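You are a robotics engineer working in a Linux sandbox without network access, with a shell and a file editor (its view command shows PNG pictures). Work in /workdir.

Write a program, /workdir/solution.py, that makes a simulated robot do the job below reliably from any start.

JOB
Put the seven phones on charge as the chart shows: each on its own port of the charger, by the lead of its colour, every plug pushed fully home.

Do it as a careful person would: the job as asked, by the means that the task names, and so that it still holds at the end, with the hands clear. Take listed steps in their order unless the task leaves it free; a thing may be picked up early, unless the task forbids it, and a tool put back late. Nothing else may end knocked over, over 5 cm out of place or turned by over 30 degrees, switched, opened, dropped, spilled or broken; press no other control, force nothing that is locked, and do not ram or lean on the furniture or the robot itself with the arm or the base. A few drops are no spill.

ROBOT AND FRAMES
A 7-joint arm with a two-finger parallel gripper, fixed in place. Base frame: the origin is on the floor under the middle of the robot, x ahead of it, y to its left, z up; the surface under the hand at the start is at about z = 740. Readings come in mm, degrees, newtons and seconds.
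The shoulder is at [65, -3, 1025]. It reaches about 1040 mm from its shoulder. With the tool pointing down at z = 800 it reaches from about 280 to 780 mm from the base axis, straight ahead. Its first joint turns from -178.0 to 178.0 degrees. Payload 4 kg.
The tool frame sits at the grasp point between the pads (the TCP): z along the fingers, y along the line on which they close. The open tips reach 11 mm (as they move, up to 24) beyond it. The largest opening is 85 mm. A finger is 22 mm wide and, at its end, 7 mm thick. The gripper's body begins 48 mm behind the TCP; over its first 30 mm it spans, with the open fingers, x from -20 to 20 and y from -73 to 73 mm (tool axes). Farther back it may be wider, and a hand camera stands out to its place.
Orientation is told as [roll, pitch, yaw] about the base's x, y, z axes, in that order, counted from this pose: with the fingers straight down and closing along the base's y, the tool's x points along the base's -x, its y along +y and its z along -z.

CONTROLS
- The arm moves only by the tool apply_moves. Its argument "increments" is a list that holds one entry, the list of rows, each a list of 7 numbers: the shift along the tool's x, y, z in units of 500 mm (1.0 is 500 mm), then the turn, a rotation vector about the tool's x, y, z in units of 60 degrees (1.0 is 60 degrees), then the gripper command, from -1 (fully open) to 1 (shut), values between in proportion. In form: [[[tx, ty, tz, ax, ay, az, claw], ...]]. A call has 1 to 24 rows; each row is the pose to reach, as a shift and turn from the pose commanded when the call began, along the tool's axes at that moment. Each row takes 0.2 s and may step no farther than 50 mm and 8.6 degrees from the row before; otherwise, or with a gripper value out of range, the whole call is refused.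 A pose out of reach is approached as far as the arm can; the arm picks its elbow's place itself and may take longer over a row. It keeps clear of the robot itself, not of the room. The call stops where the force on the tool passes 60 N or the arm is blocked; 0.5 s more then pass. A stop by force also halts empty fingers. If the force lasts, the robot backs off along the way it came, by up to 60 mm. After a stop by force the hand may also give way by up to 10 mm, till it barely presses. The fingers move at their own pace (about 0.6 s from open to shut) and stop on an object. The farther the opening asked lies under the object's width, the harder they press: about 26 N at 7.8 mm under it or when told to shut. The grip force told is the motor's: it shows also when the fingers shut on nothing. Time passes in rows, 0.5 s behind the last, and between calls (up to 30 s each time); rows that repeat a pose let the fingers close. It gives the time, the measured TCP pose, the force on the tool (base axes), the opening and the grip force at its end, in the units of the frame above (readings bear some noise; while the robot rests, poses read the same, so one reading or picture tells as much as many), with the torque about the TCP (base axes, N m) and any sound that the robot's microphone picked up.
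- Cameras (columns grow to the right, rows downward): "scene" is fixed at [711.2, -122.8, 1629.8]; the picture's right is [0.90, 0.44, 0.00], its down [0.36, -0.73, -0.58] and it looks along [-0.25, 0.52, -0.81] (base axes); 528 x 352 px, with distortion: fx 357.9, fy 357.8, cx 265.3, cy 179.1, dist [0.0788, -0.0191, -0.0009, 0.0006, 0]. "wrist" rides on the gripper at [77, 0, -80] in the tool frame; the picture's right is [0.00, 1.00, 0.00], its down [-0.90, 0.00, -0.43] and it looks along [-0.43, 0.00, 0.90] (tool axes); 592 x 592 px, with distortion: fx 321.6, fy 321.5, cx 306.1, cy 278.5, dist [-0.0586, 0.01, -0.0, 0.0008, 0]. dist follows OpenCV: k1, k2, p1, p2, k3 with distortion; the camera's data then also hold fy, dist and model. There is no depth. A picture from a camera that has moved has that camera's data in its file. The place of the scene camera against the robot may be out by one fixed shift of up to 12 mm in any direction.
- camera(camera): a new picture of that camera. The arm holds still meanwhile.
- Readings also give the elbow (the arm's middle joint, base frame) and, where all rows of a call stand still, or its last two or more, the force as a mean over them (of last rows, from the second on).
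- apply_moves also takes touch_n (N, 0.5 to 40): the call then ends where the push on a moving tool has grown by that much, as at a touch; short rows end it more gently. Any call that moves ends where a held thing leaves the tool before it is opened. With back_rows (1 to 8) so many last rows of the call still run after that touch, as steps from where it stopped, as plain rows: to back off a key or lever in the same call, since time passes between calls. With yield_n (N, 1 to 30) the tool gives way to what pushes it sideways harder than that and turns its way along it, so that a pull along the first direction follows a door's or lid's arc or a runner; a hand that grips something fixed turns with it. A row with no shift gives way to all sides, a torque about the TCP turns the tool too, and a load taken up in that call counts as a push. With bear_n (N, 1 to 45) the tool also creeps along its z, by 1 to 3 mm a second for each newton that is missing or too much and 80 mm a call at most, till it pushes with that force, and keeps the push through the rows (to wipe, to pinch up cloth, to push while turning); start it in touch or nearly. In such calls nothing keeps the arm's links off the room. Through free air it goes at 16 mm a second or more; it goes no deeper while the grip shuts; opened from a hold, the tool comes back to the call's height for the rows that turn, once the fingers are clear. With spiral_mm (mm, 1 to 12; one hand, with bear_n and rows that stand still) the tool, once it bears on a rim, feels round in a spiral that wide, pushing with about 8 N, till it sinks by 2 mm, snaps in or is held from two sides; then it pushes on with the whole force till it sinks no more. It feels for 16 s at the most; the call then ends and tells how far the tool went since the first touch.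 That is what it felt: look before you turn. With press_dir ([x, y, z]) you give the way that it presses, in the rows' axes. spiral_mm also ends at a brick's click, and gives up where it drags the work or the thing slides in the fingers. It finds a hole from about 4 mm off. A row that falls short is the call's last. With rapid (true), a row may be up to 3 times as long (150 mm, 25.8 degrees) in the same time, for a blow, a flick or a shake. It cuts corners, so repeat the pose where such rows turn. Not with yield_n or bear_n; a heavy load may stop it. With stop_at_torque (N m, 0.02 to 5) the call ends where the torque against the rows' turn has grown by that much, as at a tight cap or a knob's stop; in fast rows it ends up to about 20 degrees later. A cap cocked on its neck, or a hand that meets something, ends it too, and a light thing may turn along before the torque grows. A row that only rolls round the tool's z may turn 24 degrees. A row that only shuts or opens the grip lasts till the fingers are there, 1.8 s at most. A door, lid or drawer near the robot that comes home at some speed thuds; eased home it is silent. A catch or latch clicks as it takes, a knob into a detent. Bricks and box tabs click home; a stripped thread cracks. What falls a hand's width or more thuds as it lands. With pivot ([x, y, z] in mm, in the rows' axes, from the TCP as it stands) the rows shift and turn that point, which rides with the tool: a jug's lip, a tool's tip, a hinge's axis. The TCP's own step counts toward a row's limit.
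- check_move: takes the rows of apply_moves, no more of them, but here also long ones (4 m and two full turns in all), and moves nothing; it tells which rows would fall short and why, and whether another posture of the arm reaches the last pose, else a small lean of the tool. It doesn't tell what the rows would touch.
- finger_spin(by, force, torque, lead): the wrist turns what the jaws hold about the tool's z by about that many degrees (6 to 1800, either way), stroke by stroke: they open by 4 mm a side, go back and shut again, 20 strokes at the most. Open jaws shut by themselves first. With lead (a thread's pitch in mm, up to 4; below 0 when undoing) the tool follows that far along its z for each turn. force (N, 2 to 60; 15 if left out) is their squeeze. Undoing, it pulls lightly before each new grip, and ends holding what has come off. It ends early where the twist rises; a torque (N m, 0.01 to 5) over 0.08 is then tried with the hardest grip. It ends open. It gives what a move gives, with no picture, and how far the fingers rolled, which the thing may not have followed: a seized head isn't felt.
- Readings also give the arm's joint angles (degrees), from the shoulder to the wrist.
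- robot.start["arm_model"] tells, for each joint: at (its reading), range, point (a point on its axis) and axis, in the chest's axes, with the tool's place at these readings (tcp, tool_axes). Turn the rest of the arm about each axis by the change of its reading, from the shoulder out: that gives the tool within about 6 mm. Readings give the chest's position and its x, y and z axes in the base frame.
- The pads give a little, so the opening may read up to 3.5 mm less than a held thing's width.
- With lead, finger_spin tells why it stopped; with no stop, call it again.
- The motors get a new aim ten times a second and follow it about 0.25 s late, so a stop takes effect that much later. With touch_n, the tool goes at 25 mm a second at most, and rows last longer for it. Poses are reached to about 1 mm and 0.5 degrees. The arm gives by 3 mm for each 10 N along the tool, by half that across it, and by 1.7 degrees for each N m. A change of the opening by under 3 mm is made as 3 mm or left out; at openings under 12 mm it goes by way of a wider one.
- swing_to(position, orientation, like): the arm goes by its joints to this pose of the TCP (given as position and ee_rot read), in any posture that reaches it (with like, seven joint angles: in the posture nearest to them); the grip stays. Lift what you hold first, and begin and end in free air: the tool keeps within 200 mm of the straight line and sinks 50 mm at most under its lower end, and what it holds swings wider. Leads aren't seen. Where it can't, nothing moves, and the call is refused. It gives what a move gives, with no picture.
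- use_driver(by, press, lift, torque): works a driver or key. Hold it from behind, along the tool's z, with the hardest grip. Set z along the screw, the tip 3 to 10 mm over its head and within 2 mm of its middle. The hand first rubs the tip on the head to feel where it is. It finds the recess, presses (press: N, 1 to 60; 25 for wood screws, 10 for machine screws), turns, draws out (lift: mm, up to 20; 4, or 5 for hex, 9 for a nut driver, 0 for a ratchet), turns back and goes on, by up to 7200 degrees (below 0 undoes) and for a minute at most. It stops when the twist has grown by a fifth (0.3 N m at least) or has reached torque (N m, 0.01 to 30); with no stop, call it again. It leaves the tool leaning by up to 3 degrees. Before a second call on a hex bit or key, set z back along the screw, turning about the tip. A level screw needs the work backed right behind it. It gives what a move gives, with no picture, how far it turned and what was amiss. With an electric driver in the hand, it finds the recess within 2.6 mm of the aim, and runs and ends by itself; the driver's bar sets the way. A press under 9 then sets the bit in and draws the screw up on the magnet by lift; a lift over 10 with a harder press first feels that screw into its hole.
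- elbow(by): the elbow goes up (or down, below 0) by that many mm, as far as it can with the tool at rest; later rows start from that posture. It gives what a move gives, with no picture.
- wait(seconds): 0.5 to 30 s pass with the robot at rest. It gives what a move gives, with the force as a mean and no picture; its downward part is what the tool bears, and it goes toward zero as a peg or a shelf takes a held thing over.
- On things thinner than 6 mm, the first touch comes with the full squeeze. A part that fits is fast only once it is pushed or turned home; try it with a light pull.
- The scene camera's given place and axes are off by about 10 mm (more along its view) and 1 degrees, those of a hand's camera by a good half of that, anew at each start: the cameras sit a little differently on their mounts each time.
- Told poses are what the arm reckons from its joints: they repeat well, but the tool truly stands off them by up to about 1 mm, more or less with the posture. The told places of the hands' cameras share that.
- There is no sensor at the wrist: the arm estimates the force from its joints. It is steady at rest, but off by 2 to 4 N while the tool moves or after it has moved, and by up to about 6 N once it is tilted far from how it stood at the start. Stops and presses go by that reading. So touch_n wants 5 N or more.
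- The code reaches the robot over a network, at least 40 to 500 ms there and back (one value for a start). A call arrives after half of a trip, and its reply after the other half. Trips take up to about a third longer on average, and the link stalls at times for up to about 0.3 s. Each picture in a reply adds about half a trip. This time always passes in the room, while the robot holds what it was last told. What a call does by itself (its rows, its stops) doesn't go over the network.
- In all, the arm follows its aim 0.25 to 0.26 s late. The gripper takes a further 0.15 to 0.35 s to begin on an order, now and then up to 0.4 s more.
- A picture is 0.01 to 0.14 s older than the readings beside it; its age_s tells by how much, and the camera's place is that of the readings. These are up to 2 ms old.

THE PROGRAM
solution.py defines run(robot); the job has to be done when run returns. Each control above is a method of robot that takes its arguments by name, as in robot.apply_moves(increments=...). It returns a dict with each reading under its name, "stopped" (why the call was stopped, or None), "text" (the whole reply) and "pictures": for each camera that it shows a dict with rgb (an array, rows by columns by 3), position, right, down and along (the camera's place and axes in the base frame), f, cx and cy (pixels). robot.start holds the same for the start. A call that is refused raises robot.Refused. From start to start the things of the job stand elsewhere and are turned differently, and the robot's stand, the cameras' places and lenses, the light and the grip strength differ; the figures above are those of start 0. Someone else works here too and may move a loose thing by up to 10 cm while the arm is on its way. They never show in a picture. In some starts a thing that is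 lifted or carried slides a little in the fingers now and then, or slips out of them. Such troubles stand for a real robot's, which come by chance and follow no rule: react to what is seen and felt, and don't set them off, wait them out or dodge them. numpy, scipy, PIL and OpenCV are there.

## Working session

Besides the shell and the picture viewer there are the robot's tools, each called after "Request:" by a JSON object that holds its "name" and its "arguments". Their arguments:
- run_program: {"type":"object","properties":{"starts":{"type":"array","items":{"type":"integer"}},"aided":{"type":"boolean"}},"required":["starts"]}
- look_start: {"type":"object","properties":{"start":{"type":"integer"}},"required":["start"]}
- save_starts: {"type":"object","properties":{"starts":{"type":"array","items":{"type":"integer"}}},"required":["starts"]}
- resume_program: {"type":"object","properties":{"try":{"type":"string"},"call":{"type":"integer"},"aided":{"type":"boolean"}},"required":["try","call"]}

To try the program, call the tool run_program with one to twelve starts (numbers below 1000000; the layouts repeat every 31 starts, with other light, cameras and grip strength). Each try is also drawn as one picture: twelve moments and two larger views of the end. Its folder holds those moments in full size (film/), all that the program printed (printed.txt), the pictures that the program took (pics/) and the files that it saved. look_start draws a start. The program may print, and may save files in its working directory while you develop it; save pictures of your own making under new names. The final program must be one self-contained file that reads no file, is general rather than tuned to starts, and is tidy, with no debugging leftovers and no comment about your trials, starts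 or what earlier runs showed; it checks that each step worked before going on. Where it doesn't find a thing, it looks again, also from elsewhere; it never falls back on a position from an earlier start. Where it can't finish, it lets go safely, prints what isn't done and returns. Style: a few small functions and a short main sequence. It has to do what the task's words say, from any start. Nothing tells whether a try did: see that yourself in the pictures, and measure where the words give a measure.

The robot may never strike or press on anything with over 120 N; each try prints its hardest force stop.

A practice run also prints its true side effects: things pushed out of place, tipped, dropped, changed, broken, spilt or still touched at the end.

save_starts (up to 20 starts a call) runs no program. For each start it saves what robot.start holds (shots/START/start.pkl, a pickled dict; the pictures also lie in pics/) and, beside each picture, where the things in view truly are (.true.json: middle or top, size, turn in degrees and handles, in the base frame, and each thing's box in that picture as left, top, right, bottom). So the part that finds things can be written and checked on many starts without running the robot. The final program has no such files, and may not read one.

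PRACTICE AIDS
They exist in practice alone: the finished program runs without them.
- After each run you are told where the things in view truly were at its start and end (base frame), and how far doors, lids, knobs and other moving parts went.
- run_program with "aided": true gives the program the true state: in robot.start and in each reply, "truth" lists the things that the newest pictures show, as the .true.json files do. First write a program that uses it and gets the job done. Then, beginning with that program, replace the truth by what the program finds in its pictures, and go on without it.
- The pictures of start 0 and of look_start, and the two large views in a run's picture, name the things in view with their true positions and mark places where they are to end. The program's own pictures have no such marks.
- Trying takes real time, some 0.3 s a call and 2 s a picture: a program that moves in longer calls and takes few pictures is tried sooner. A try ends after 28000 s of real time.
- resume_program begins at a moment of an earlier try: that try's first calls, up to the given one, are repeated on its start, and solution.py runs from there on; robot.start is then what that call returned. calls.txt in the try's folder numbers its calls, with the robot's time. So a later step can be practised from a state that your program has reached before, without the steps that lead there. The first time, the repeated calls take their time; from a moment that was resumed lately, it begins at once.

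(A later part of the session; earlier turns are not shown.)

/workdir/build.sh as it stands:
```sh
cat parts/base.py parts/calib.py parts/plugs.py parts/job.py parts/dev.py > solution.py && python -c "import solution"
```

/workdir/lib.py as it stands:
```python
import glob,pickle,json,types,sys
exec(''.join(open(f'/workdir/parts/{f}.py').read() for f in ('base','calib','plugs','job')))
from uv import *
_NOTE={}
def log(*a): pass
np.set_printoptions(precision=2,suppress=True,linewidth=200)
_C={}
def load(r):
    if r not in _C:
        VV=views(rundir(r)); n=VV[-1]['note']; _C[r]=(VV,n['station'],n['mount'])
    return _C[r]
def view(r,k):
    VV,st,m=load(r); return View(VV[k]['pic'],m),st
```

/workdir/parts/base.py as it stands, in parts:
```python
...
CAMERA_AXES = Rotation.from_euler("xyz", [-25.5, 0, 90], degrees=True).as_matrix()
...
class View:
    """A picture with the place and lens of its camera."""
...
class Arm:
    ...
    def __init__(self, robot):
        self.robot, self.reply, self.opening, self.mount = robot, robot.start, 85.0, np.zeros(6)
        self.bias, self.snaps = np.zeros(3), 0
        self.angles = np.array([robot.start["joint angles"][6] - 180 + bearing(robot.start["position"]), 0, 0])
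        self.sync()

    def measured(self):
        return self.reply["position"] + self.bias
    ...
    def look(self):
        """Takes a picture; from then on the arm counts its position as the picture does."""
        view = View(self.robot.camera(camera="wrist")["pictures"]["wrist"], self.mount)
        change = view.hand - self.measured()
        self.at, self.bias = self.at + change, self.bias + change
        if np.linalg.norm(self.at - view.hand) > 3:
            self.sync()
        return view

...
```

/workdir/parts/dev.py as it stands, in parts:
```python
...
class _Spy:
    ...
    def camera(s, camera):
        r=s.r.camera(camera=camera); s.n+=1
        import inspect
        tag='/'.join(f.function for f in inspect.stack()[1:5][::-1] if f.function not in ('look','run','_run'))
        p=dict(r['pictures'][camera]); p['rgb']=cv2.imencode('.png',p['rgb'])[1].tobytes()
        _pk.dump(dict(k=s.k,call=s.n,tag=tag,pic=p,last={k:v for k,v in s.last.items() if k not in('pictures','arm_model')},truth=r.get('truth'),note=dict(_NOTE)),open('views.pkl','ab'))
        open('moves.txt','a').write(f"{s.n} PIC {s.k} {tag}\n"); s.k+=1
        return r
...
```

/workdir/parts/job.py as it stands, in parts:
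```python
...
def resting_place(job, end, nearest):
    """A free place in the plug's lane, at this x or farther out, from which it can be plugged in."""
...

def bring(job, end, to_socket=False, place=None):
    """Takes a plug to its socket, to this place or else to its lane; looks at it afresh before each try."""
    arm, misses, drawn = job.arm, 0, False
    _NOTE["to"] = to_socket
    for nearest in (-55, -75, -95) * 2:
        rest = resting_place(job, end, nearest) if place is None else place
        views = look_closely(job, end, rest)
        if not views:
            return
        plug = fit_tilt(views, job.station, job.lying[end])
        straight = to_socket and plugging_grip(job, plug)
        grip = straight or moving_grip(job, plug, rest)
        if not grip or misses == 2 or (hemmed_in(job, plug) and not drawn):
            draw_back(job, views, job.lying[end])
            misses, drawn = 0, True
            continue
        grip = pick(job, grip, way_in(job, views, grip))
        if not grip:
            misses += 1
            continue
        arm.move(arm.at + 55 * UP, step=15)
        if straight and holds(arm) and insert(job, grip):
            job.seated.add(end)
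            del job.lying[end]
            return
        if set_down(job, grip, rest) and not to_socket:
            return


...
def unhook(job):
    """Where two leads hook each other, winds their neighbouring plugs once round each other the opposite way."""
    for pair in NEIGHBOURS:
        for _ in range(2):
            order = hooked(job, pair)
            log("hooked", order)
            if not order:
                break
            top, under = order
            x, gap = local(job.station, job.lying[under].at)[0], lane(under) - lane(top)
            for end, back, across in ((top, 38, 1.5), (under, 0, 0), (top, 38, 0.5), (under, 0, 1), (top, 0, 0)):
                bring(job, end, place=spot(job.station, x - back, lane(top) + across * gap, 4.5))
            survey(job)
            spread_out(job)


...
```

```bash
cd /workdir && python - <<'E'
from lib import *
import os
for s in sorted(map(int,os.listdir('shots'))):
    d=pickle.load(open(f'/workdir/shots/{s}/start.pkl','rb'))
    w=View(d['pictures']['wrist']); b=(w.hand-d['position'])@w.hand_axes
    print(s,b,end=' | ')
E
```

```text
0 [ 0.03  0.78 -0.18] | 1 [-0.56  0.52 -0.46] | 2 [-0.43  0.56  0.07] | 3 [ 0.84 -0.96 -0.66] | 4 [ 1.27  0.45 -0.23] | 5 [0.82 0.83 0.01] | 6 [0.96 0.26 0.16] | 7 [ 0.1   0.67 -0.31] | 8 [-0.91 -0.93 -0.3 ] | 9 [-0.16  0.48 -0.16] | 10 [1.13 0.42 0.33] | 11 [ 0.1  -0.92 -0.3 ] | 12 [ 0.17  1.12 -0.13] | 13 [1.7  0.35 0.1 ] | 14 [-0.35  0.24  0.05] | 15 [1.24 0.24 0.02] | 16 [-0.09  0.61 -0.19] | 17 [0.01 0.77 0.01] | 18 [-0.7  -0.42 -0.19] | 19 [-0.8  -0.06 -0.29] | 20 [ 1.41  0.16 -0.29] | 21 [ 1.4   0.91 -0.1 ] | 22 [ 0.56  0.79 -0.23] | 23 [-0.7  -0.97 -0.59] | 24 [ 0.1   0.67 -0.39] | 25 [-0.49 -0.89  0.62] | 26 [-2.17 -0.08  2.84] | 27 [ 1.16 -0.07 -0.35] | 28 [-0.2   0.99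  0.11] | 29 [ 1.    1.04 -0.2 ] | 30 [0.48 0.81 0.08] | 31 [ 0.97 -0.5  -0.12] | 32 [1.12 0.83 0.01] | 57 [ 0.29 -1.06  0.01] | 100 [-0.34 -0.67  0.04] | 101 [ 0.96 -0.01  0.05] | 102 [-0.64  0.13 -0.04] | 103 [0.34 0.61 0.03] | 104 [ 1.61 -0.22  0.01] | 105 [ 1.01  0.59 -0.28] | 106 [ 1.25  1.16 -0.34] | 107 [-0.28  0.06  0.02] | 108 [ 0.87 -1.25  0.78] | 109 [ 0.56 -0.9   0.17] | 110 [-0.22  0.69 -0.21] | 111 [ 1.33  0.13 -0.37] | 112 [ 0.3  -0.92 -0.09] | 113 [ 0.87  1.01 -0.03] | 114 [-0.44  1.33 -0.03] | 115 [ 1.21 -0.45 -0.29] | 116 [0.66 0.52 0.06] | 117 [-0.85  0.53 -0.45] | 118 [ 1.44  0.34 -0.16] | 119 [ 1.02  0.44 -0.18] | 
```

```bash
cd /workdir && cp -r parts parts_v6 && python - <<'E'
import re
p='parts/base.py'; s=open(p).read()
s=s.replace('''        self.bias, self.snaps = np.zeros(3), 0
''','''        self.bias, self.snaps = np.zeros(3), 0
        view = View(robot.start["pictures"]["wrist"])
        ahead = (view.hand - robot.start["position"]) @ view.hand_axes[:, 2] / CAMERA_AXES[2, 2]
        self.camera_ahead = ahead if abs(ahead) > 1 else 0
''')
s=s.replace('''        view = View(self.robot.camera(camera="wrist")["pictures"]["wrist"], self.mount)
''','''        picture = self.robot.camera(camera="wrist")["pictures"]["wrist"]
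        view = View({**picture, "position": picture["position"] - self.camera_ahead * np.array(picture["along"])}, self.mount)
''')
open(p,'w').write(s)
p='parts/job.py'; s=open(p).read()
s=s.replace('def bring(job, end, to_socket=False, place=None):','def bring(job, end, to_socket=False, goal=None):')
s=s.replace('to its socket, to this place or else','to its socket, to a goal on the table or else')
s=s.replace('rest = resting_place(job, end, nearest) if place is None else place','rest = resting_place(job, end, nearest) if goal is None else goal')
s=s.replace('bring(job, end, place=spot','bring(job, end, goal=spot')
open(p,'w').write(s)
E
cat build.sh; cat > final.sh <<'E'
cat parts/base.py parts/calib.py parts/plugs.py parts/job.py | grep -vE '^\s*(log\(|_NOTE)' > ${1:-solution.py}
E
sh final.sh /tmp/f.py; grep -nE 'log\(|_NOTE' /tmp/f.py; python -c "exec(open('/tmp/f.py').read())"; wc /tmp/f.py; sh build.sh; cat an.py
```

```text
cat parts/base.py parts/calib.py parts/plugs.py parts/job.py parts/dev.py > solution.py && python -c "import solution"
90:        return cv2.GaussianBlur(np.log(self.rgb.astype(np.float32).mean(2) + 10), (0, 0), blur)
452:        contrast = np.linalg.norm(np.log((flat + 10.0) / (cv2.medianBlur(flat, 31) + 10.0)), axis=2) * seen
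  974  6242 46949 /tmp/f.py
import sys,re,subprocess,glob
# anomalies only: python an.py 18 [starts]
run=int(sys.argv[1]); starts=sys.argv[2:] or [d.split('start')[1] for d in sorted(glob.glob('runs/%03d_*'%run))]
for s in starts:
    o=subprocess.run(['python','lc.py',f'{run}:{s}'],capture_output=True,text=True).stdout.strip().split(' ',1)[1].split(' | ')
    out=[];n=0
    for e in o:
        e=re.sub(r' (FT\S+|way\S+|p-\d+|L)(?= |$)','',e); e=re.sub(r' (FT\S+|way\S+|p-\d+|L)(?= |$)','',e)
        if re.fullmatch(r'\d*:\w+[.>] \S+( SET)?',e) and '>' not in e.split()[0]: n+=1; continue
        if re.fullmatch(r'\d*:\w+> \S+( P-?[\d.]+\*)?',e): n+=1; continue
        out.append((f'({n}) ' if n else '')+e); n=0
    print(f'{run}:{s}',' | '.join(out))
```

Request:
{"name": "run_program", "arguments": {"starts": [26,31,32,34,35,36,37,38,39,40,42,56]}}

```text
start 26: the program ran to its end; ended at 1012 s after 640 calls; force stops 0; side effects: none; picture: runs/021_start26/film.png
truly, at the start (base frame, mm): white phone lead middle [55.0, 605.0, 742.0]; wide white plug middle [118.0, 692.0, 744.0], turned -24.0 degrees; small white plug middle [78.0, 710.0, 744.0], turned -24.0 degrees; red phone lead middle [106.0, 480.0, 742.0]; wide red plug middle [173.0, 565.0, 744.0], turned -26.0 degrees; small red plug middle [134.0, 584.0, 744.0], turned -26.0 degrees; yellow phone lead middle [160.0, 410.0, 742.0]; wide yellow plug middle [235.0, 487.0, 744.0], turned -32.0 degrees; round yellow plug middle [199.0, 514.0, 744.0], turned -32.0 degrees; blue phone lead middle [300.0, 377.0, 744.0]; wide blue plug middle [346.0, 483.0, 745.0], turned -14.0 degrees; small blue plug middle [306.0, 474.0, 744.0], turned -22.0 degrees; orange phone lead middle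 [322.0, 365.0, 743.0]; wide orange plug middle [408.0, 430.0, 744.0], turned -64.0 degrees; small orange plug middle [426.0, 389.0, 744.0], turned -61.0 degrees; green phone lead middle [353.0, 233.0, 743.0]
truly, at the end (base frame, mm): white phone lead middle [206.0, 598.0, 767.0]; wide white plug middle [362.0, 534.0, 777.0], turned -45.0 degrees; small white plug middle [143.0, 753.0, 777.0], turned -45.0 degrees; red phone lead middle [232.0, 545.0, 760.0]; wide red plug middle [382.0, 515.0, 777.0], turned -45.0 degrees; small red plug middle [202.0, 695.0, 777.0], turned -45.0 degrees; yellow phone lead middle [263.0, 499.0, 758.0]; wide yellow plug middle [401.0, 496.0, 777.0], turned -45.0 degrees; round yellow plug middle [263.0, 639.0, 777.0], turned -45.0 degrees; blue phone lead middle [300.0, 454.0, 758.0]; wide blue plug middle [420.0, 477.0, 777.0], turned -45.0 degrees; small blue plug middle [318.0, 579.0, 777.0], turned -45.0 degrees; orange phone lead middle [406.0, 345.0, 758.0]; wide orange plug middle [439.0, 458.0, 777.0], turned -45.0 degrees; small orange plug middle [522.0, 374.0, 777.0], turned -45.0 degrees; green phone lead middle [450.0, 307.0, 759.0]

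start 31: the program ran to its end; ended at 1041 s after 647 calls; force stops 0; side effects: none; picture: runs/021_start31/film.png
truly, at the start (base frame, mm): white phone lead middle [73.0, 573.0, 742.0]; wide white plug middle [179.0, 594.0, 744.0], turned -67.0 degrees; small white plug middle [161.0, 634.0, 744.0], turned -67.0 degrees; red phone lead middle [186.0, 542.0, 742.0]; wide red plug middle [293.0, 548.0, 744.0], turned -75.0 degrees; small red plug middle [281.0, 590.0, 744.0], turned -75.0 degrees; yellow phone lead middle [324.0, 431.0, 742.0]; wide yellow plug middle [396.0, 514.0, 744.0], turned -32.0 degrees; round yellow plug middle [358.0, 534.0, 744.0], turned -30.0 degrees; blue phone lead middle [369.0, 388.0, 744.0]; wide blue plug middle [473.0, 416.0, 744.0], turned -64.0 degrees; small blue plug middle [452.0, 456.0, 744.0], turned -65.0 degrees; orange phone lead middle [450.0, 320.0, 742.0]; wide orange plug middle [539.0, 381.0, 744.0], turned -67.0 degrees; small orange plug middle [555.0, 340.0, 744.0], turned -67.0 degrees; green phone lead middle [508.0, 182.0, 743.0]
truly, at the end (base frame, mm): white phone lead middle [312.0, 562.0, 767.0]; wide white plug middle [469.0, 499.0, 777.0], turned -45.0 degrees; small white plug middle [250.0, 718.0, 777.0], turned -44.0 degrees; red phone lead middle [338.0, 510.0, 760.0]; wide red plug middle [488.0, 480.0, 777.0], turned -45.0 degrees; small red plug middle [308.0, 660.0, 777.0], turned -45.0 degrees; yellow phone lead middle [369.0, 464.0, 758.0]; wide yellow plug middle [507.0, 460.0, 777.0], turned -45.0 degrees; round yellow plug middle [368.0, 605.0, 777.0], turned -45.0 degrees; blue phone lead middle [406.0, 419.0, 758.0]; wide blue plug middle [526.0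, 441.0, 777.0], turned -45.0 degrees; small blue plug middle [424.0, 544.0, 777.0], turned -45.0 degrees; orange phone lead middle [511.0, 311.0, 758.0]; wide orange plug middle [545.0, 422.0, 777.0], turned -45.0 degrees; small orange plug middle [629.0, 339.0, 777.0], turned -45.0 degrees; green phone lead middle [557.0, 271.0, 759.0]

start 32: the program ran to its end; ended at 1393 s after 864 calls; force stops 0; side effects: none; picture: runs/021_start32/film.png
truly, at the start (base frame, mm): white phone lead middle [36.0, 549.0, 743.0]; wide white plug middle [107.0, 630.0, 745.0], turned -35.0 degrees; small white plug middle [69.0, 651.0, 744.0], turned -31.0 degrees; red phone lead middle [67.0, 543.0, 743.0]; wide red plug middle [173.0, 561.0, 744.0], turned -66.0 degrees; small red plug middle [156.0, 602.0, 744.0], turned -68.0 degrees; yellow phone lead middle [134.0, 368.0, 742.0]; wide yellow plug middle [242.0, 372.0, 744.0], turned -76.0 degrees; round yellow plug middle [235.0, 416.0, 744.0], turned -77.0 degrees; blue phone lead middle [225.0, 374.0, 743.0]; wide blue plug middle [329.0, 400.0, 744.0], turned -64.0 degrees; small blue plug middle [309.0, 439.0, 744.0], turned -63.0 degrees; orange phone lead middle [327.0, 230.0, 742.0]; wide orange plug middle [407.0, 302.0, 744.0], turned -60.0 degrees; small orange plug middle [428.0, 264.0, 744.0], turned -60.0 degrees; green phone lead middle [345.0, 135.0, 742.0]
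truly, at the end (base frame, mm): white phone lead middle [206.0, 527.0, 767.0]; wide white plug middle [363.0, 463.0, 777.0], turned -45.0 degrees; small white plug middle [143.0, 683.0, 777.0], turned -45.0 degrees; red phone lead middle [231.0, 475.0, 760.0]; wide red plug middle [381.0, 444.0, 777.0], turned -45.0 degrees; small red plug middle [201.0, 625.0, 777.0], turned -45.0 degrees; yellow phone lead middle [262.0, 429.0, 757.0]; wide yellow plug middle [400.0, 425.0, 777.0], turned -46.0 degrees; round yellow plug middle [262.0, 569.0, 777.0], turned -45.0 degrees; blue phone lead middle [300.0, 383.0, 758.0]; wide blue plug middle [420.0, 406.0, 777.0], turned -45.0 degrees; small blue plug middle [317.0, 509.0, 777.0], turned -45.0 degrees; orange phone lead middle [405.0, 276.0, 758.0]; wide orange plug middle [439.0, 387.0, 777.0], turned -45.0 degrees; small orange plug middle [523.0, 304.0, 777.0], turned -45.0 degrees; green phone lead middle [450.0, 236.0, 758.0]

start 34: the program ran to its end; ended at 986 s after 672 calls; force stops 0; side effects: none; picture: runs/021_start34/film.png
truly, at the start (base frame, mm): white phone lead middle [76.0, 572.0, 742.0]; wide white plug middle [177.0, 608.0, 744.0], turned -59.0 degrees; small white plug middle [154.0, 645.0, 744.0], turned -59.0 degrees; red phone lead middle [225.0, 444.0, 742.0]; wide red plug middle [274.0, 540.0, 744.0], turned -15.0 degrees; small red plug middle [231.0, 551.0, 744.0], turned -15.0 degrees; yellow phone lead middle [299.0, 375.0, 742.0]; wide yellow plug middle [346.0, 472.0, 744.0], turned -14.0 degrees; round yellow plug middle [304.0, 486.0, 744.0], turned -14.0 degrees; blue phone lead middle [365.0, 294.0, 742.0]; wide blue plug middle [425.0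, 383.0, 744.0], turned -23.0 degrees; small blue plug middle [385.0, 400.0, 744.0], turned -23.0 degrees; orange phone lead middle [331.0, 251.0, 744.0]; wide orange plug middle [424.0, 304.0, 745.0], turned -77.0 degrees; small orange plug middle [442.0, 253.0, 745.0], turned -78.0 degrees; green phone lead middle [512.0, 154.0, 742.0]
truly, at the end (base frame, mm): white phone lead middle [277.0, 527.0, 767.0]; wide white plug middle [433.0, 463.0, 777.0], turned -45.0 degrees; small white plug middle [214.0, 683.0, 777.0], turned -44.0 degrees; red phone lead middle [302.0, 475.0, 760.0]; wide red plug middle [453.0, 444.0, 777.0], turned -45.0 degrees; small red plug middle [272.0, 625.0, 777.0], turned -45.0 degrees; yellow phone lead middle [334.0, 428.0, 758.0]; wide yellow plug middle [472.0, 425.0, 777.0], turned -45.0 degrees; round yellow plug middle [333.0, 569.0, 777.0], turned -45.0 degrees; blue phone lead middle [371.0, 383.0, 758.0]; wide blue plug middle [491.0, 406.0, 777.0], turned -45.0 degrees; small blue plug middle [388.0, 509.0, 777.0], turned -45.0 degrees; orange phone lead middle [475.0, 277.0, 759.0]; wide orange plug middle [510.0, 387.0, 777.0], turned -45.0 degrees; green phone lead middle [514.0, 245.0, 759.0]; wide green plug middle [529.0, 368.0, 777.0], turned -45.0 degrees

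start 35: the program ran to its end; ended at 1171 s after 782 calls; force stops 0; side effects: none; picture: runs/021_start35/film.png
truly, at the start (base frame, mm): white phone lead middle [12.0, 474.0, 742.0]; wide white plug middle [114.0, 507.0, 744.0], turned -61.0 degrees; small white plug middle [93.0, 545.0, 744.0], turned -61.0 degrees; red phone lead middle [151.0, 449.0, 742.0]; wide red plug middle [236.0, 515.0, 744.0], turned -41.0 degrees; small red plug middle [202.0, 543.0, 744.0], turned -41.0 degrees; yellow phone lead middle [235.0, 332.0, 743.0]; wide yellow plug middle [292.0, 417.0, 744.0], turned -18.0 degrees; round yellow plug middle [255.0, 445.0, 744.0], turned -22.0 degrees; blue phone lead middle [278.0, 265.0, 743.0]; wide blue plug middle [348.0, 355.0, 744.0], turned -30.0 degrees; small blue plug middle [310.0, 358.0, 745.0], turned -29.0 degrees; orange phone lead middle [420.0, 208.0, 742.0]; wide orange plug middle [423.0, 316.0, 744.0], turned -14.0 degrees; small orange plug middle [466.0, 305.0, 744.0], turned -14.0 degrees; green phone lead middle [473.0, 80.0, 742.0]
truly, at the end (base frame, mm): white phone lead middle [241.0, 491.0, 766.0]; wide white plug middle [398.0, 428.0, 777.0], turned -45.0 degrees; small white plug middle [179.0, 647.0, 777.0], turned -45.0 degrees; red phone lead middle [267.0, 439.0, 760.0]; wide red plug middle [417.0, 409.0, 777.0], turned -45.0 degrees; small red plug middle [237.0, 589.0, 777.0], turned -45.0 degrees; yellow phone lead middle [298.0, 393.0, 758.0]; wide yellow plug middle [436.0, 390.0, 777.0], turned -45.0 degrees; round yellow plug middle [297.0, 534.0, 777.0], turned -45.0 degrees; blue phone lead middle [335.0, 349.0, 757.0]; wide blue plug middle [455.0, 370.0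, 777.0], turned -45.0 degrees; small blue plug middle [353.0, 473.0, 777.0], turned -44.0 degrees; orange phone lead middle [441.0, 241.0, 758.0]; wide orange plug middle [474.0, 352.0, 777.0], turned -45.0 degrees; small orange plug middle [558.0, 268.0, 777.0], turned -45.0 degrees; green phone lead middle [486.0, 201.0, 759.0]

start 36: the program ran to its end; ended at 1047 s after 682 calls; force stops 0; side effects: none; picture: runs/021_start36/film.png
truly, at the start (base frame, mm): white phone lead middle [86.0, 672.0, 742.0]; wide white plug middle [181.0, 721.0, 744.0], turned -51.0 degrees; small white plug middle [153.0, 755.0, 744.0], turned -51.0 degrees; red phone lead middle [157.0, 490.0, 742.0]; wide red plug middle [220.0, 577.0, 744.0], turned -24.0 degrees; small red plug middle [180.0, 595.0, 744.0], turned -24.0 degrees; yellow phone lead middle [254.0, 435.0, 742.0]; wide yellow plug middle [324.0, 516.0, 744.0], turned -29.0 degrees; round yellow plug middle [287.0, 540.0, 744.0], turned -29.0 degrees; blue phone lead middle [323.0, 376.0, 742.0]; wide blue plug middle [404.0, 446.0, 744.0], turned -37.0 degrees; small blue plug middle [369.0, 473.0, 744.0], turned -37.0 degrees; orange phone lead middle [383.0, 289.0, 743.0]; wide orange plug middle [429.0, 386.0, 744.0], turned -38.0 degrees; small orange plug middle [464.0, 359.0, 745.0], turned -38.0 degrees; green phone lead middle [444.0, 298.0, 743.0]
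truly, at the end (base frame, mm): white phone lead middle [241.0, 632.0, 766.0]; wide white plug middle [398.0, 569.0, 777.0], turned -45.0 degrees; small white plug middle [179.0, 788.0, 777.0], turned -43.0 degrees; red phone lead middle [267.0, 581.0, 760.0]; wide red plug middle [417.0, 550.0, 777.0], turned -45.0 degrees; small red plug middle [237.0, 731.0, 777.0], turned -44.0 degrees; yellow phone lead middle [298.0, 535.0, 758.0]; wide yellow plug middle [436.0, 531.0, 777.0], turned -45.0 degrees; round yellow plug middle [297.0, 675.0, 777.0], turned -45.0 degrees; blue phone lead middle [335.0, 490.0, 758.0]; wide blue plug middle [455.0, 512.0, 777.0], turned -45.0 degrees; small blue plug middle [353.0, 615.0, 777.0], turned -45.0 degrees; orange phone lead middle [440.0, 382.0, 758.0]; wide orange plug middle [474.0, 493.0, 777.0], turned -45.0 degrees; small orange plug middle [558.0, 410.0, 777.0], turned -45.0 degrees; green phone lead middle [486.0, 342.0, 758.0]

start 37: the program ran to its end; ended at 988 s after 644 calls; force stops 0; side effects: none; picture: runs/021_start37/film.png
truly, at the start (base frame, mm): white phone lead middle [46.0, 623.0, 742.0]; wide white plug middle [151.0, 648.0, 744.0], turned -65.0 degrees; small white plug middle [132.0, 688.0, 744.0], turned -65.0 degrees; red phone lead middle [144.0, 459.0, 742.0]; wide red plug middle [206.0, 547.0, 744.0], turned -24.0 degrees; small red plug middle [166.0, 564.0, 744.0], turned -24.0 degrees; yellow phone lead middle [226.0, 384.0, 742.0]; wide yellow plug middle [315.0, 445.0, 744.0], turned -44.0 degrees; round yellow plug middle [286.0, 478.0, 744.0], turned -44.0 degrees; blue phone lead middle [309.0, 379.0, 742.0]; wide blue plug middle [390.0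, 441.0, 744.0], turned -52.0 degrees; small blue plug middle [363.0, 476.0, 744.0], turned -52.0 degrees; orange phone lead middle [358.0, 265.0, 742.0]; wide orange plug middle [443.0, 330.0, 744.0], turned -65.0 degrees; small orange plug middle [462.0, 290.0, 744.0], turned -65.0 degrees; green phone lead middle [460.0, 214.0, 742.0]
truly, at the end (base frame, mm): white phone lead middle [241.0, 563.0, 767.0]; wide white plug middle [398.0, 499.0, 777.0], turned -45.0 degrees; small white plug middle [178.0, 718.0, 777.0], turned -45.0 degrees; red phone lead middle [267.0, 510.0, 760.0]; wide red plug middle [417.0, 480.0, 777.0], turned -45.0 degrees; small red plug middle [237.0, 660.0, 777.0], turned -45.0 degrees; yellow phone lead middle [299.0, 464.0, 758.0]; wide yellow plug middle [436.0, 461.0, 777.0], turned -45.0 degrees; round yellow plug middle [298.0, 604.0, 777.0], turned -45.0 degrees; blue phone lead middle [343.0, 413.0, 758.0]; wide blue plug middle [455.0, 441.0, 777.0], turned -45.0 degrees; small blue plug middle [353.0, 544.0, 777.0], turned -45.0 degrees; orange phone lead middle [440.0, 312.0, 758.0]; wide orange plug middle [474.0, 422.0, 777.0], turned -45.0 degrees; small orange plug middle [558.0, 339.0, 777.0], turned -45.0 degrees; green phone lead middle [485.0, 272.0, 759.0]

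start 38: the program ran to its end; ended at 1531 s after 803 calls; force stops 0; side effects: none; picture: runs/021_start38/film.png
truly, at the start (base frame, mm): white phone lead middle [524.0, 469.0, 742.0]; wide white plug middle [627.0, 441.0, 744.0], turned -93.0 degrees; small white plug middle [630.0, 485.0, 744.0], turned -93.0 degrees; red phone lead middle [418.0, 384.0, 742.0]; wide red plug middle [502.0, 316.0, 744.0], turned -117.0 degrees; small red plug middle [522.0, 356.0, 744.0], turned -117.0 degrees; yellow phone lead middle [538.0, 263.0, 742.0]; wide yellow plug middle [642.0, 245.0, 744.0], turned -93.0 degrees; round yellow plug middle [648.0, 289.0, 744.0], turned -93.0 degrees; blue phone lead middle [508.0, 94.0, 743.0]; wide blue plug middle [612.0, 78.0, 745.0], turned -86.0 degrees; small blue plug middle [613.0, 124.0, 744.0], turned -86.0 degrees; orange phone lead middle [526.0, 15.0, 744.0]; wide orange plug middle [635.0, 18.0, 744.0], turned -97.0 degrees; small orange plug middle [625.0, -23.0, 745.0], turned -100.0 degrees; green phone lead middle [494.0, -166.0, 742.0]
truly, at the end (base frame, mm): white phone lead middle [619.0, 327.0, 766.0]; wide white plug middle [684.0, 171.0, 777.0], turned -90.0 degrees; small white plug middle [684.0, 481.0, 777.0], turned -90.0 degrees; red phone lead middle [599.0, 271.0, 759.0]; wide red plug middle [684.0, 144.0, 777.0], turned -90.0 degrees; small red plug middle [684.0, 399.0, 777.0], turned -90.0 degrees; yellow phone lead middle [589.0, 214.0, 758.0]; wide yellow plug middle [684.0, 117.0, 777.0], turned -90.0 degrees; round yellow plug middle [688.0, 317.0, 777.0], turned -90.0 degrees; blue phone lead middle [583.0, 159.0, 758.0]; wide blue plug middle [684.0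, 90.0, 777.0], turned -90.0 degrees; small blue plug middle [684.0, 235.0, 777.0], turned -90.0 degrees; orange phone lead middle [582.0, 8.0, 758.0]; wide orange plug middle [684.0, 63.0, 777.0], turned -90.0 degrees; small orange plug middle [684.0, -55.0, 777.0], turned -90.0 degrees; green phone lead middle [585.0, -51.0, 759.0]

start 39: the program ran to its end; ended at 1233 s after 803 calls; force stops 0; side effects: none; picture: runs/021_start39/film.png
truly, at the start (base frame, mm): white phone lead middle [68.0, 625.0, 742.0]; wide white plug middle [170.0, 658.0, 744.0], turned -60.0 degrees; small white plug middle [148.0, 696.0, 744.0], turned -60.0 degrees; red phone lead middle [122.0, 507.0, 742.0]; wide red plug middle [229.0, 515.0, 744.0], turned -74.0 degrees; small red plug middle [217.0, 557.0, 744.0], turned -74.0 degrees; yellow phone lead middle [219.0, 462.0, 745.0]; wide yellow plug middle [305.0, 524.0, 744.0], turned -42.0 degrees; round yellow plug middle [275.0, 556.0, 744.0], turned -43.0 degrees; blue phone lead middle [273.0, 384.0, 743.0]; wide blue plug middle [365.0, 431.0, 744.0], turned -49.0 degrees; small blue plug middle [347.0, 467.0, 744.0], turned -48.0 degrees; orange phone lead middle [339.0, 334.0, 742.0]; wide orange plug middle [422.0, 400.0, 744.0], turned -62.0 degrees; small orange plug middle [443.0, 362.0, 744.0], turned -64.0 degrees; green phone lead middle [439.0, 221.0, 742.0]
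truly, at the end (base frame, mm): white phone lead middle [241.0, 562.0, 769.0]; wide white plug middle [398.0, 499.0, 777.0], turned -45.0 degrees; small white plug middle [179.0, 718.0, 777.0], turned -45.0 degrees; red phone lead middle [267.0, 510.0, 760.0]; wide red plug middle [417.0, 480.0, 777.0], turned -45.0 degrees; small red plug middle [237.0, 660.0, 777.0], turned -45.0 degrees; yellow phone lead middle [299.0, 465.0, 760.0]; wide yellow plug middle [436.0, 460.0, 777.0], turned -45.0 degrees; round yellow plug middle [298.0, 604.0, 777.0], turned -45.0 degrees; blue phone lead middle [336.0, 419.0, 758.0]; wide blue plug middle [455.0, 441.0, 777.0], turned -45.0 degrees; small blue plug middle [353.0, 544.0, 777.0], turned -45.0 degrees; orange phone lead middle [441.0, 311.0, 758.0]; wide orange plug middle [475.0, 422.0, 777.0], turned -45.0 degrees; small orange plug middle [558.0, 339.0, 777.0], turned -45.0 degrees; green phone lead middle [486.0, 271.0, 759.0]

start 40: the program ran to its end; ended at 969 s after 620 calls; force stops 0; side effects: none; picture: runs/021_start40/film.png
truly, at the start (base frame, mm): white phone lead middle [-41.0, 697.0, 742.0]; wide white plug middle [66.0, 704.0, 744.0], turned -74.0 degrees; small white plug middle [54.0, 747.0, 744.0], turned -74.0 degrees; red phone lead middle [103.0, 584.0, 744.0]; wide red plug middle [185.0, 653.0, 744.0], turned -38.0 degrees; small red plug middle [151.0, 681.0, 744.0], turned -39.0 degrees; yellow phone lead middle [119.0, 530.0, 742.0]; wide yellow plug middle [226.0, 545.0, 744.0], turned -68.0 degrees; round yellow plug middle [214.0, 587.0, 744.0], turned -68.0 degrees; blue phone lead middle [268.0, 400.0, 742.0]; wide blue plug middle [330.0,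 486.0, 744.0], turned -24.0 degrees; small blue plug middle [291.0, 505.0, 744.0], turned -24.0 degrees; orange phone lead middle [256.0, 326.0, 743.0]; wide orange plug middle [319.0, 413.0, 746.0], turned -48.0 degrees; small orange plug middle [350.0, 380.0, 744.0], turned -47.0 degrees; green phone lead middle [330.0, 266.0, 742.0]
truly, at the end (base frame, mm): white phone lead middle [171.0, 633.0, 767.0]; wide white plug middle [327.0, 569.0, 777.0], turned -45.0 degrees; small white plug middle [108.0, 789.0, 777.0], turned -45.0 degrees; red phone lead middle [196.0, 581.0, 760.0]; wide red plug middle [346.0, 550.0, 777.0], turned -45.0 degrees; small red plug middle [166.0, 731.0, 777.0], turned -45.0 degrees; yellow phone lead middle [228.0, 534.0, 758.0]; wide yellow plug middle [365.0, 531.0, 777.0], turned -45.0 degrees; round yellow plug middle [227.0, 675.0, 777.0], turned -45.0 degrees; blue phone lead middle [265.0, 490.0, 758.0]; wide blue plug middle [384.0, 512.0, 777.0], turned -45.0 degrees; small blue plug middle [282.0, 614.0, 777.0], turned -44.0 degrees; orange phone lead middle [370.0, 382.0, 758.0]; wide orange plug middle [404.0, 493.0, 777.0], turned -45.0 degrees; small orange plug middle [487.0, 410.0, 777.0], turned -45.0 degrees; green phone lead middle [415.0, 342.0, 759.0]

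start 42: the program ran to its end; ended at 951 s after 643 calls; force stops 0; side effects: none; picture: runs/021_start42/film.png
truly, at the start (base frame, mm): white phone lead middle [62.0, 533.0, 742.0]; wide white plug middle [149.0, 596.0, 745.0], turned -41.0 degrees; small white plug middle [116.0, 626.0, 744.0], turned -42.0 degrees; red phone lead middle [135.0, 574.0, 742.0]; wide red plug middle [212.0, 649.0, 744.0], turned -34.0 degrees; small red plug middle [175.0, 674.0, 744.0], turned -34.0 degrees; yellow phone lead middle [176.0, 478.0, 742.0]; wide yellow plug middle [272.0, 526.0, 744.0], turned -51.0 degrees; round yellow plug middle [247.0, 563.0, 744.0], turned -51.0 degrees; blue phone lead middle [288.0, 482.0, 742.0]; wide blue plug middle [389.0, 509.0, 744.0], turned -69.0 degrees; small blue plug middle [373.0, 551.0, 744.0], turned -70.0 degrees; orange phone lead middle [313.0, 326.0, 743.0]; wide orange plug middle [385.0, 396.0, 744.0], turned -48.0 degrees; small orange plug middle [272.0, 420.0, 748.0], turned 29.0 degrees; green phone lead middle [422.0, 312.0, 742.0]
truly, at the end (base frame, mm): white phone lead middle [241.0, 633.0, 767.0]; wide white plug middle [398.0, 569.0, 777.0], turned -45.0 degrees; small white plug middle [179.0, 788.0, 777.0], turned -44.0 degrees; red phone lead middle [267.0, 581.0, 760.0]; wide red plug middle [417.0, 550.0, 777.0], turned -45.0 degrees; small red plug middle [237.0, 731.0, 777.0], turned -45.0 degrees; yellow phone lead middle [298.0, 534.0, 758.0]; wide yellow plug middle [436.0, 531.0, 777.0], turned -45.0 degrees; round yellow plug middle [298.0, 675.0, 777.0], turned -45.0 degrees; blue phone lead middle [340.0, 486.0, 758.0]; wide blue plug middle [455.0, 512.0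, 777.0], turned -45.0 degrees; small blue plug middle [353.0, 615.0, 777.0], turned -45.0 degrees; orange phone lead middle [441.0, 382.0, 758.0]; wide orange plug middle [474.0, 493.0, 777.0], turned -45.0 degrees; small orange plug middle [558.0, 410.0, 777.0], turned -45.0 degrees; green phone lead middle [486.0, 342.0, 759.0]

start 56: the program ran to its end; ended at 1220 s after 756 calls; force stops 0; side effects: none; picture: runs/021_start56/film.png
truly, at the start (base frame, mm): white phone lead middle [-38.0, 677.0, 742.0]; wide white plug middle [59.0, 723.0, 744.0], turned -53.0 degrees; small white plug middle [32.0, 758.0, 744.0], turned -53.0 degrees; red phone lead middle [31.0, 618.0, 742.0]; wide red plug middle [136.0, 641.0, 744.0], turned -65.0 degrees; small red plug middle [118.0, 681.0, 744.0], turned -65.0 degrees; yellow phone lead middle [227.0, 502.0, 744.0]; wide yellow plug middle [289.0, 589.0, 744.0], turned -24.0 degrees; round yellow plug middle [251.0, 611.0, 744.0], turned -22.0 degrees; blue phone lead middle [243.0, 403.0, 743.0]; wide blue plug middle [348.0, 435.0, 744.0], turned -63.0 degrees; small blue plug middle [322.0, 470.0, 745.0], turned -66.0 degrees; orange phone lead middle [362.0, 341.0, 742.0]; wide orange plug middle [409.0, 438.0, 744.0], turned -38.0 degrees; small orange plug middle [443.0, 411.0, 744.0], turned -38.0 degrees; green phone lead middle [439.0, 259.0, 742.0]
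truly, at the end (base frame, mm): white phone lead middle [206.0, 668.0, 767.0]; wide white plug middle [362.0, 605.0, 777.0], turned -45.0 degrees; small white plug middle [143.0, 824.0, 777.0], turned -44.0 degrees; red phone lead middle [232.0, 615.0, 760.0]; wide red plug middle [382.0, 586.0, 777.0], turned -45.0 degrees; small red plug middle [202.0, 766.0, 777.0], turned -45.0 degrees; yellow phone lead middle [263.0, 570.0, 758.0]; wide yellow plug middle [401.0, 567.0, 777.0], turned -45.0 degrees; round yellow plug middle [262.0, 711.0, 777.0], turned -45.0 degrees; blue phone lead middle [300.0, 525.0, 758.0]; wide blue plug middle [420.0, 548.0, 777.0], turned -45.0 degrees; small blue plug middle [317.0, 650.0, 777.0], turned -45.0 degrees; orange phone lead middle [405.0, 418.0, 758.0]; wide orange plug middle [439.0, 528.0, 777.0], turned -45.0 degrees; small orange plug middle [522.0, 445.0, 777.0], turned -45.0 degrees; green phone lead middle [450.0, 377.0, 759.0]
```

```bash
cd /workdir && for s in 26 31 32 34 35 36 37 38 39 40 42 56; do echo -n "$s printed:[$(cat runs/021_start$s/printed.txt | head -c 200)] "; grep socket runs/021_start$s/log.txt | tail -14 | awk '{printf "%s/%s ", $4,$5}'; echo; done; python an.py 21
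```

```text
26 printed:[] 1.12/-0.25 1.27/0.5 1.19/-0.0 1.13/-0.5 1.02/-0.5 1.14/-0.75 1.23/-0.25 1.05/-0.25 1.14/-0.0 1.14/-0.75 1.14/-0.5 1.11/-0.5 0.89/-0.25 0.62/-0.25 
31 printed:[] 1.02/0.25 1.17/0.75 1.17/-0.0 1.12/-0.25 0.95/-0.5 1.13/-1.0 1.24/-0.5 1.05/-0.25 1.13/-0.25 1.16/-0.25 1.19/-0.5 1.15/-0.5 0.96/-0.75 0.68/-0.25 
32 printed:[] 1.14/1.0 1.24/1.5 1.21/0.5 1.16/0.75 1.08/-0.25 1.13/0.75 1.21/0.25 1.01/0.75 1.17/0.25 1.15/-0.0 1.13/-0.25 1.09/-0.0 0.94/-0.0 0.64/0.5 
34 printed:[] 0.96/0.5 1.19/0.5 1.18/-0.25 1.14/-0.5 0.99/-0.5 1.14/-0.75 1.22/-0.5 1.05/-0.25 1.15/-0.25 1.2/-0.5 1.16/-0.75 1.2/-0.5 0.96/-0.75 0.75/-0.25 
35 printed:[] 1.21/0.25 0.84/0.75 1.25/-0.25 1.13/-0.25 1.12/-0.5 1.09/-0.5 1.23/0.25 1.02/0.25 1.23/-0.25 1.13/-0.25 1.2/-0.5 1.13/-0.25 0.99/-0.25 0.68/0.25 
36 printed:[] 1.01/1.25 1.29/0.5 1.23/0.75 1.15/-0.5 1.05/-0.0 1.08/-0.75 1.25/0.25 1.04/-0.5 1.17/-0.75 1.11/-0.75 1.17/-1.0 1.1/-1.0 0.95/-1.75 0.65/-0.5 
37 printed:[] 1.11/1.0 1.25/1.0 1.14/0.75 1.12/-0.0 1.03/-0.0 1.09/-0.5 1.18/-0.0 1.0/-0.0 1.14/-0.0 1.09/-0.5 1.12/-0.5 1.02/-0.75 0.9/-1.0 0.52/-0.5 
38 printed:[] 0.95/-0.5 1.22/0.5 1.13/-0.0 1.09/-0.25 0.98/-0.75 1.09/-0.25 1.21/-0.25 1.01/-0.0 1.13/0.5 1.11/-0.25 1.14/0.25 1.07/-0.25 0.91/0.25 0.65/-0.0 
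39 printed:[] 1.13/-0.5 1.28/1.25 1.2/-0.5 1.16/-0.0 1.08/-1.25 1.14/-0.25 1.22/-1.0 1.05/0.25 1.18/-0.0 1.17/-0.0 1.17/-0.75 1.11/-1.0 0.96/-0.25 0.68/0.25 
40 printed:[] 0.95/0.25 1.27/0.5 1.18/-0.0 1.14/-0.25 1.07/-0.75 1.07/-0.25 1.24/-0.25 0.99/0.25 1.21/-0.0 1.1/-0.5 1.16/-0.5 1.09/-0.5 1.0/-0.0 0.67/-0.25 
42 printed:[] 1.01/-0.0 1.27/0.5 1.19/0.25 1.14/-0.25 1.01/-0.25 1.1/-0.5 1.27/-0.0 0.96/-0.0 1.17/-0.5 1.1/-0.75 1.2/-0.75 1.12/-0.5 0.92/-0.75 0.69/-0.25 
56 printed:[] 0.87/0.5 1.28/0.25 1.15/0.5 1.14/-0.5 0.96/-0.25 1.05/-0.75 1.23/-0.0 1.01/-0.5 1.16/-0.75 1.09/-1.0 1.18/-1.25 1.12/-0.75 0.97/-1.0 0.68/-0.5 
21:26 (18) 41:whiS. -86,408,20 SET [re/ye 389 0.96] [wh/re 385 0.73] [bl/gr 362 0.95] | (14) 640 CHECK
21:31 (11) 31:whiW. -149,353,-22 tilt(-2 z3.5 1.11) w0.0 | (1) 35:whiS. -113,399,7 SET [re/wh 386 0.83] [bl/gr 385 0.88] | (14) 647 CHECK
21:32 (13) 34:whiW. -76,380,16 tilt(-1 z3.5 1.08) SET | 36:whiS. -84,422,15 SET [ye/bl 384 0.88] [bl/ye 385 1.0] HOOKye-bl | (4) 56:yelW. -85,165,4 SET [wh/re 388 0.8] [re/wh 382 0.73] HOOKwh-re | 71:whiW. -51,349,5 tilt(-3 z4.0 1.07) SET | (3) 79:whiW. -86,329,4 SET [bl/gr 388 0.81] | (4) 106:redW> -53,272,2 FF-4.5/-0 P2.4* | (9) 864 CHECK
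21:34 (30) 672 CHECK
21:35 (1) 11:whiW. -146,326,-47 tilt(-1 z3.5 1.12) SET | (10) 32:bluW. -86,63,-9 SET [ye/bl 362 0.88] [bl/ye 387 0.69] HOOKbl-ye | (4) 52:bluS. -89,166,4 SET [ye/bl 382 1.0] [bl/gr 387 0.92] | (1) 76:blaS> -55,-309,0 P0.1 P0.6 P0.8 P1.5 P5.4 P2.2 P5.5 SET | (2) 85:yelW> -65,183,0 tilt(-2 z3.5 1.15) FF0.5/-2 FF0.2/-0 P2.1* | 88:redW> -65,257,5 low(0:4.1) low(-38:-0.8) P2.3* | 91:whiW> -49,348,-1 tilt(-2 z3.5 1.15) P3.3* | (8) 782 CHECK
21:36 (14) 33:oraS. -88,-139,-12 SET [gr/or 370 0.91] [or/gr 387 0.43] HOOKor-gr | (4) 62:oraS. -83,-165,-4 SET [or/gr 386 0.67] | 74:whiS> -52,385,-6 FF2.5/-2 P1.6* | (14) 682 CHECK
21:37 (4) 16:yelW. -107,102,1 low(0:2.2) low(-38:-0.2) w0.0 | (25) 644 CHECK blw0.52/-0.5
21:38 (12) 38:bluS. -59,140,33 SET [bl/or 379 0.82] [or/bl 355 0.89] HOOKbl-or | (6) 63:oraS. -60,-140,-39 SET [wh/re 387 0.98] | (10) 125:oraS> -50,-143,-21 FF2.5/-1 FF-0.2/-0 P2.2* | (3) 803 CHECK
21:39 (12) 32:bluW. -79,56,-17 SET [re/ye 387 0.9] [ye/re 385 0.68] HOOKre-ye | (4) 55:redW. -90,246,-1 tilt(-12 z1.5 0.8) w1.2 | 57:redW. -89,259,7 tilt(9 z2.5 0.85) w0.8 | (1) 60:redW. -93,288,21 DRAW48 [-138 303.] [36.9 0 0.] w2.0 | (1) 63:redW. -97,286,20 low(0:4.2) low(-38:-0.2) SET | 69:yelR. -81,253,13 tilt(-9 z3.5 1.06) SET | (15) 803 CHECK
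21:40 (15) 35:oraW. -119,-23,41 SET [wh/re 43 0.0] | 59:whiS> -77,399,-31 SET | (14) 620 CHECK
21:42 (2) 16:whiW. -153,275,-44 tilt(-1 z4.0 1.11) SET | (7) 32:oraS. -203,66,74 tilt(-1 z3.5 1.08) SET | (3) 39:redS. -93,313,8 SET [bl/gr 386 0.92] | (15) 643 CHECK
21:56 (15) 43:whiW. -116,337,-27 SET [ye/bl 354 0.78] [bl/ye 388 0.81] HOOKbl-ye | (4) 63:bluS. -81,165,2 SET [ye/bl 386 0.79] [bl/gr 386 0.87] | (14) 756 CHECK
```

```bash
cd /workdir && grep -n -A32 "bring black small True" runs/021_start35/log.txt | cut -c1-150 | head -60; echo; grep -n -A22 "bring black small True" runs/018_start20/log.txt | cut -c1-150 | head -30
```

```text
193:bring black small True [-315.    0.    0.]
194- seen black [('wide', array([ -55.  , -265.35]), 1, 1.17, 0.37), ('small', array([ -55.18, -309.18]), 0, 1.15, -0.37)]
195- tilt [0.  0.  1.  1.5] -2 0.98
196- way [0. 0. 0.] 0.044 0.044
197- lower 0 [ 0.3  -0.54 -0.71]
198- down [ 0.4  -0.54 -0.21] [1.2, -0.4, -0.4]
199- shut [ 0.6  -0.44  0.09] 13.6 31.2
200- lined [-9.7  -0.45  0.56]
201- felt True [ 3.47 -0.37  0.06] [-3.39 -0.85  0.  ]
202- pushed [ 0.06 -1.86 -2.44] [-26.3    4.81   4.6 ] 13.6  
203- lined [-9.55  0.26  0.46]
204- felt True [ 3.89  0.05 -2.14] [-0.14 -1.41 -0.3 ]
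205- pushed [ 0.56 -0.09 -2.24] [-0.21 -1.34  0.  ] 13.6  stopped in row 9: the force on the tool changed by as much a
206- lined [-9.91  0.76  0.46]
207- felt True [4.74 0.19 0.46] [-0.35 -1.06 -1.3 ]
208- pushed [ 0.77 -0.3   0.46] [-0.64 -0.78 -1.3 ] 13.6  stopped in row 9: the force on the tool changed by as much a
209- lined [-9.63  0.33  0.86]
210- felt True [4.46 0.62 2.46] [ 0.92 -1.06 -0.5 ]
211- pushed [ 1.48 -1.29  1.76] [-0.49 -0.92 -1.  ] 13.6  stopped in row 9: the force on the tool changed by as much a
212- lined [-10.19   0.45   0.06]
213- felt True [ 4.39  1.11 -0.84] [-1.13 -0.57  0.1 ]
214- pushed [ 5.44  0.54 -1.24] [-15.77   1.63   2.3 ] 13.6  
215- lined [-10.62   0.64   0.56]
216- felt True [ 4.1  -1.58 -0.54] [ 0.14 -0.99 -1.2 ]
217- pushed [ 2.18 -1.86 -1.14] [-21.43   4.03   6.1 ] 13.6  
218- lined [-10.47   0.62   0.86]
219- felt True [ 4.81  0.69 -0.54] [-0.99 -0.99 -1.2 ]
220- pushed [ 5.51  0.19 -1.04] [-17.32   3.18   3.2 ] 13.6  
221- set down True [ 0.08  0.05 -0.14]
222:bring black small True [-315.    0.    0.]
223- seen black [('wide', array([ -45.88, -262.53]), 6, 1.18, 0.36), ('small', array([ -57.82, -309.82]), 4, 1.17, -0.39)]
224- tilt [-0.5  0.  -1.   1.5] -3 1.01
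225- way [0. 0. 0.] 0.044 0.044
226- lower 0 [-0.15  0.43 -0.41]
227- down [-0.05  0.43 -0.01] [1.4, 1.1, 0.7]
228- shut [-0.05  0.43 -0.01] 13.6 30.6
229- lined [-9.78  0.59 -0.02]
230- felt True [ 3.67  0.1  -0.52] [-1.84 -1.98 -1.4 ]
231- pushed [ 2.67 -0.54 -0.92] [-21.5   4.1   5. ] 13.6 snap 
232-bring blue wide True [-332.    0.    0.]
233- seen blue [('wide', array([-60.47,  51.82]), -16, 1.21, 0.39), ('small', array([-53.65, 145.65]), -1, 1.14, -0.33)]
234- tilt [ 0.   0.  -1.   1.5] -1 1.13
235- way [-5.  4.  0.] 0.126 0.038
236- lower 0 [ 0.15  0.71 -0.31]
237- down [ 0.15  0.71 -0.11] [1.9, -1.0, 0.2]
238- shut [0.15 0.71 0.19] 16.5 30.6
239- lined [-12.64  -0.57   0.57]
240- felt True [ 2.81 -0.08 -0.23] [-3.25 -1.27  0.6 ]
241- pushed [ 2.   -0.08 -0.83] [-23.62  -0.42   8.  ] 16.5 snap 
242-bring yellow wide True [-314.    0.    0.]
243- seen yellow [('round', array([-83.76, 234.18]), 13, 1.2, -0.44), ('wide', array([-64.82, 183.18]), 0, 1.17, 0.38)]
244- tilt [ 0.   -0.25 -1.    3.5 ] -2 1.15
245- way [0. 0. 0.] 0.0 0.0
246- lower 0 [ 0.13 -0.1  -0.46]
247- down [-0.07  0.1  -0.16] [1.3, 0.0, 0.4]
248- shut [-0.07  0.2  -0.06] 16.5 30.5
249- lined [-11.73  -0.07   0.21]
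250- felt False [0.53 0.36 0.61] [-1.84 -2.26  0.4 ]
251- lined [-12.08   0.15   0.01]
252- felt False [ 0.18 -0.14 -2.49] [-0.49 -0.49 -0.6 ]

163:bring black small True [45.  0.  0.]
164- seen black [('wide', array([ -55.06, -267.  ]), -2, 1.17, 0.4), ('small', array([ -55.35, -309.35]), 1, 1.16, -0.39)]
165- tilt [-0.5  0.  -1.   0. ] -2 0.98
166- way [0. 0. 0.] 0.042 0.042
167- lower 0 [ 0.25 -0.64  0.39]
168- down [ 0.45 -0.64  0.69] [-0.2, -0.8, 2.5]
169- shut [ 0.45 -0.64  0.69] 13.7 33.6
170- lined [-10.43  -0.39  -0.48]
171- felt True [ 2.95 -0.39 -0.78] [-3.46  0.21  0.2 ]
172- pushed [-4.21 -0.1  -0.28] [-1.84  0.99  2.2 ] 13.7  stopped in row 8: the force on the tool changed by as much a
173- lined [-9.58 -0.1   0.22]
174- felt True [ 3.87 -0.46 -2.18] [-5.73  0.64  1.2 ]
175- pushed [-3.14 -1.02 -2.38] [-2.12  0.71 -0.6 ] 13.7  stopped in row 8: the force on the tool changed by as much a
176- lined [-10.57  -0.53   0.62]
177- felt True [4.01 0.11 0.52] [-0.92 -0.49  1.4 ]
178- pushed [-2.51 -0.39  1.12] [-2.97  1.41  0.5 ] 13.7  stopped in row 8: the force on the tool changed by as much a
179- lined [-9.44 -0.39  0.62]
180- felt True [ 3.79 -0.25  2.22] [-1.84  0.42  0.3 ]
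181- pushed [4.63 0.39 1.22] [-25.53   4.03   5.2 ] 13.7 snap 
182-bring blue wide True [45.  0.  0.]
183- seen blue [('wide', array([-54.82,  44.18]), 0, 1.19, 0.38), ('small', array([-53.65, 144.65]), 13, 1.09, -0.3)]
184- tilt [ 0.  0. -1.  1.] -2 1.08
185- way [-5.  4.  0.] 0.16 0.034
```

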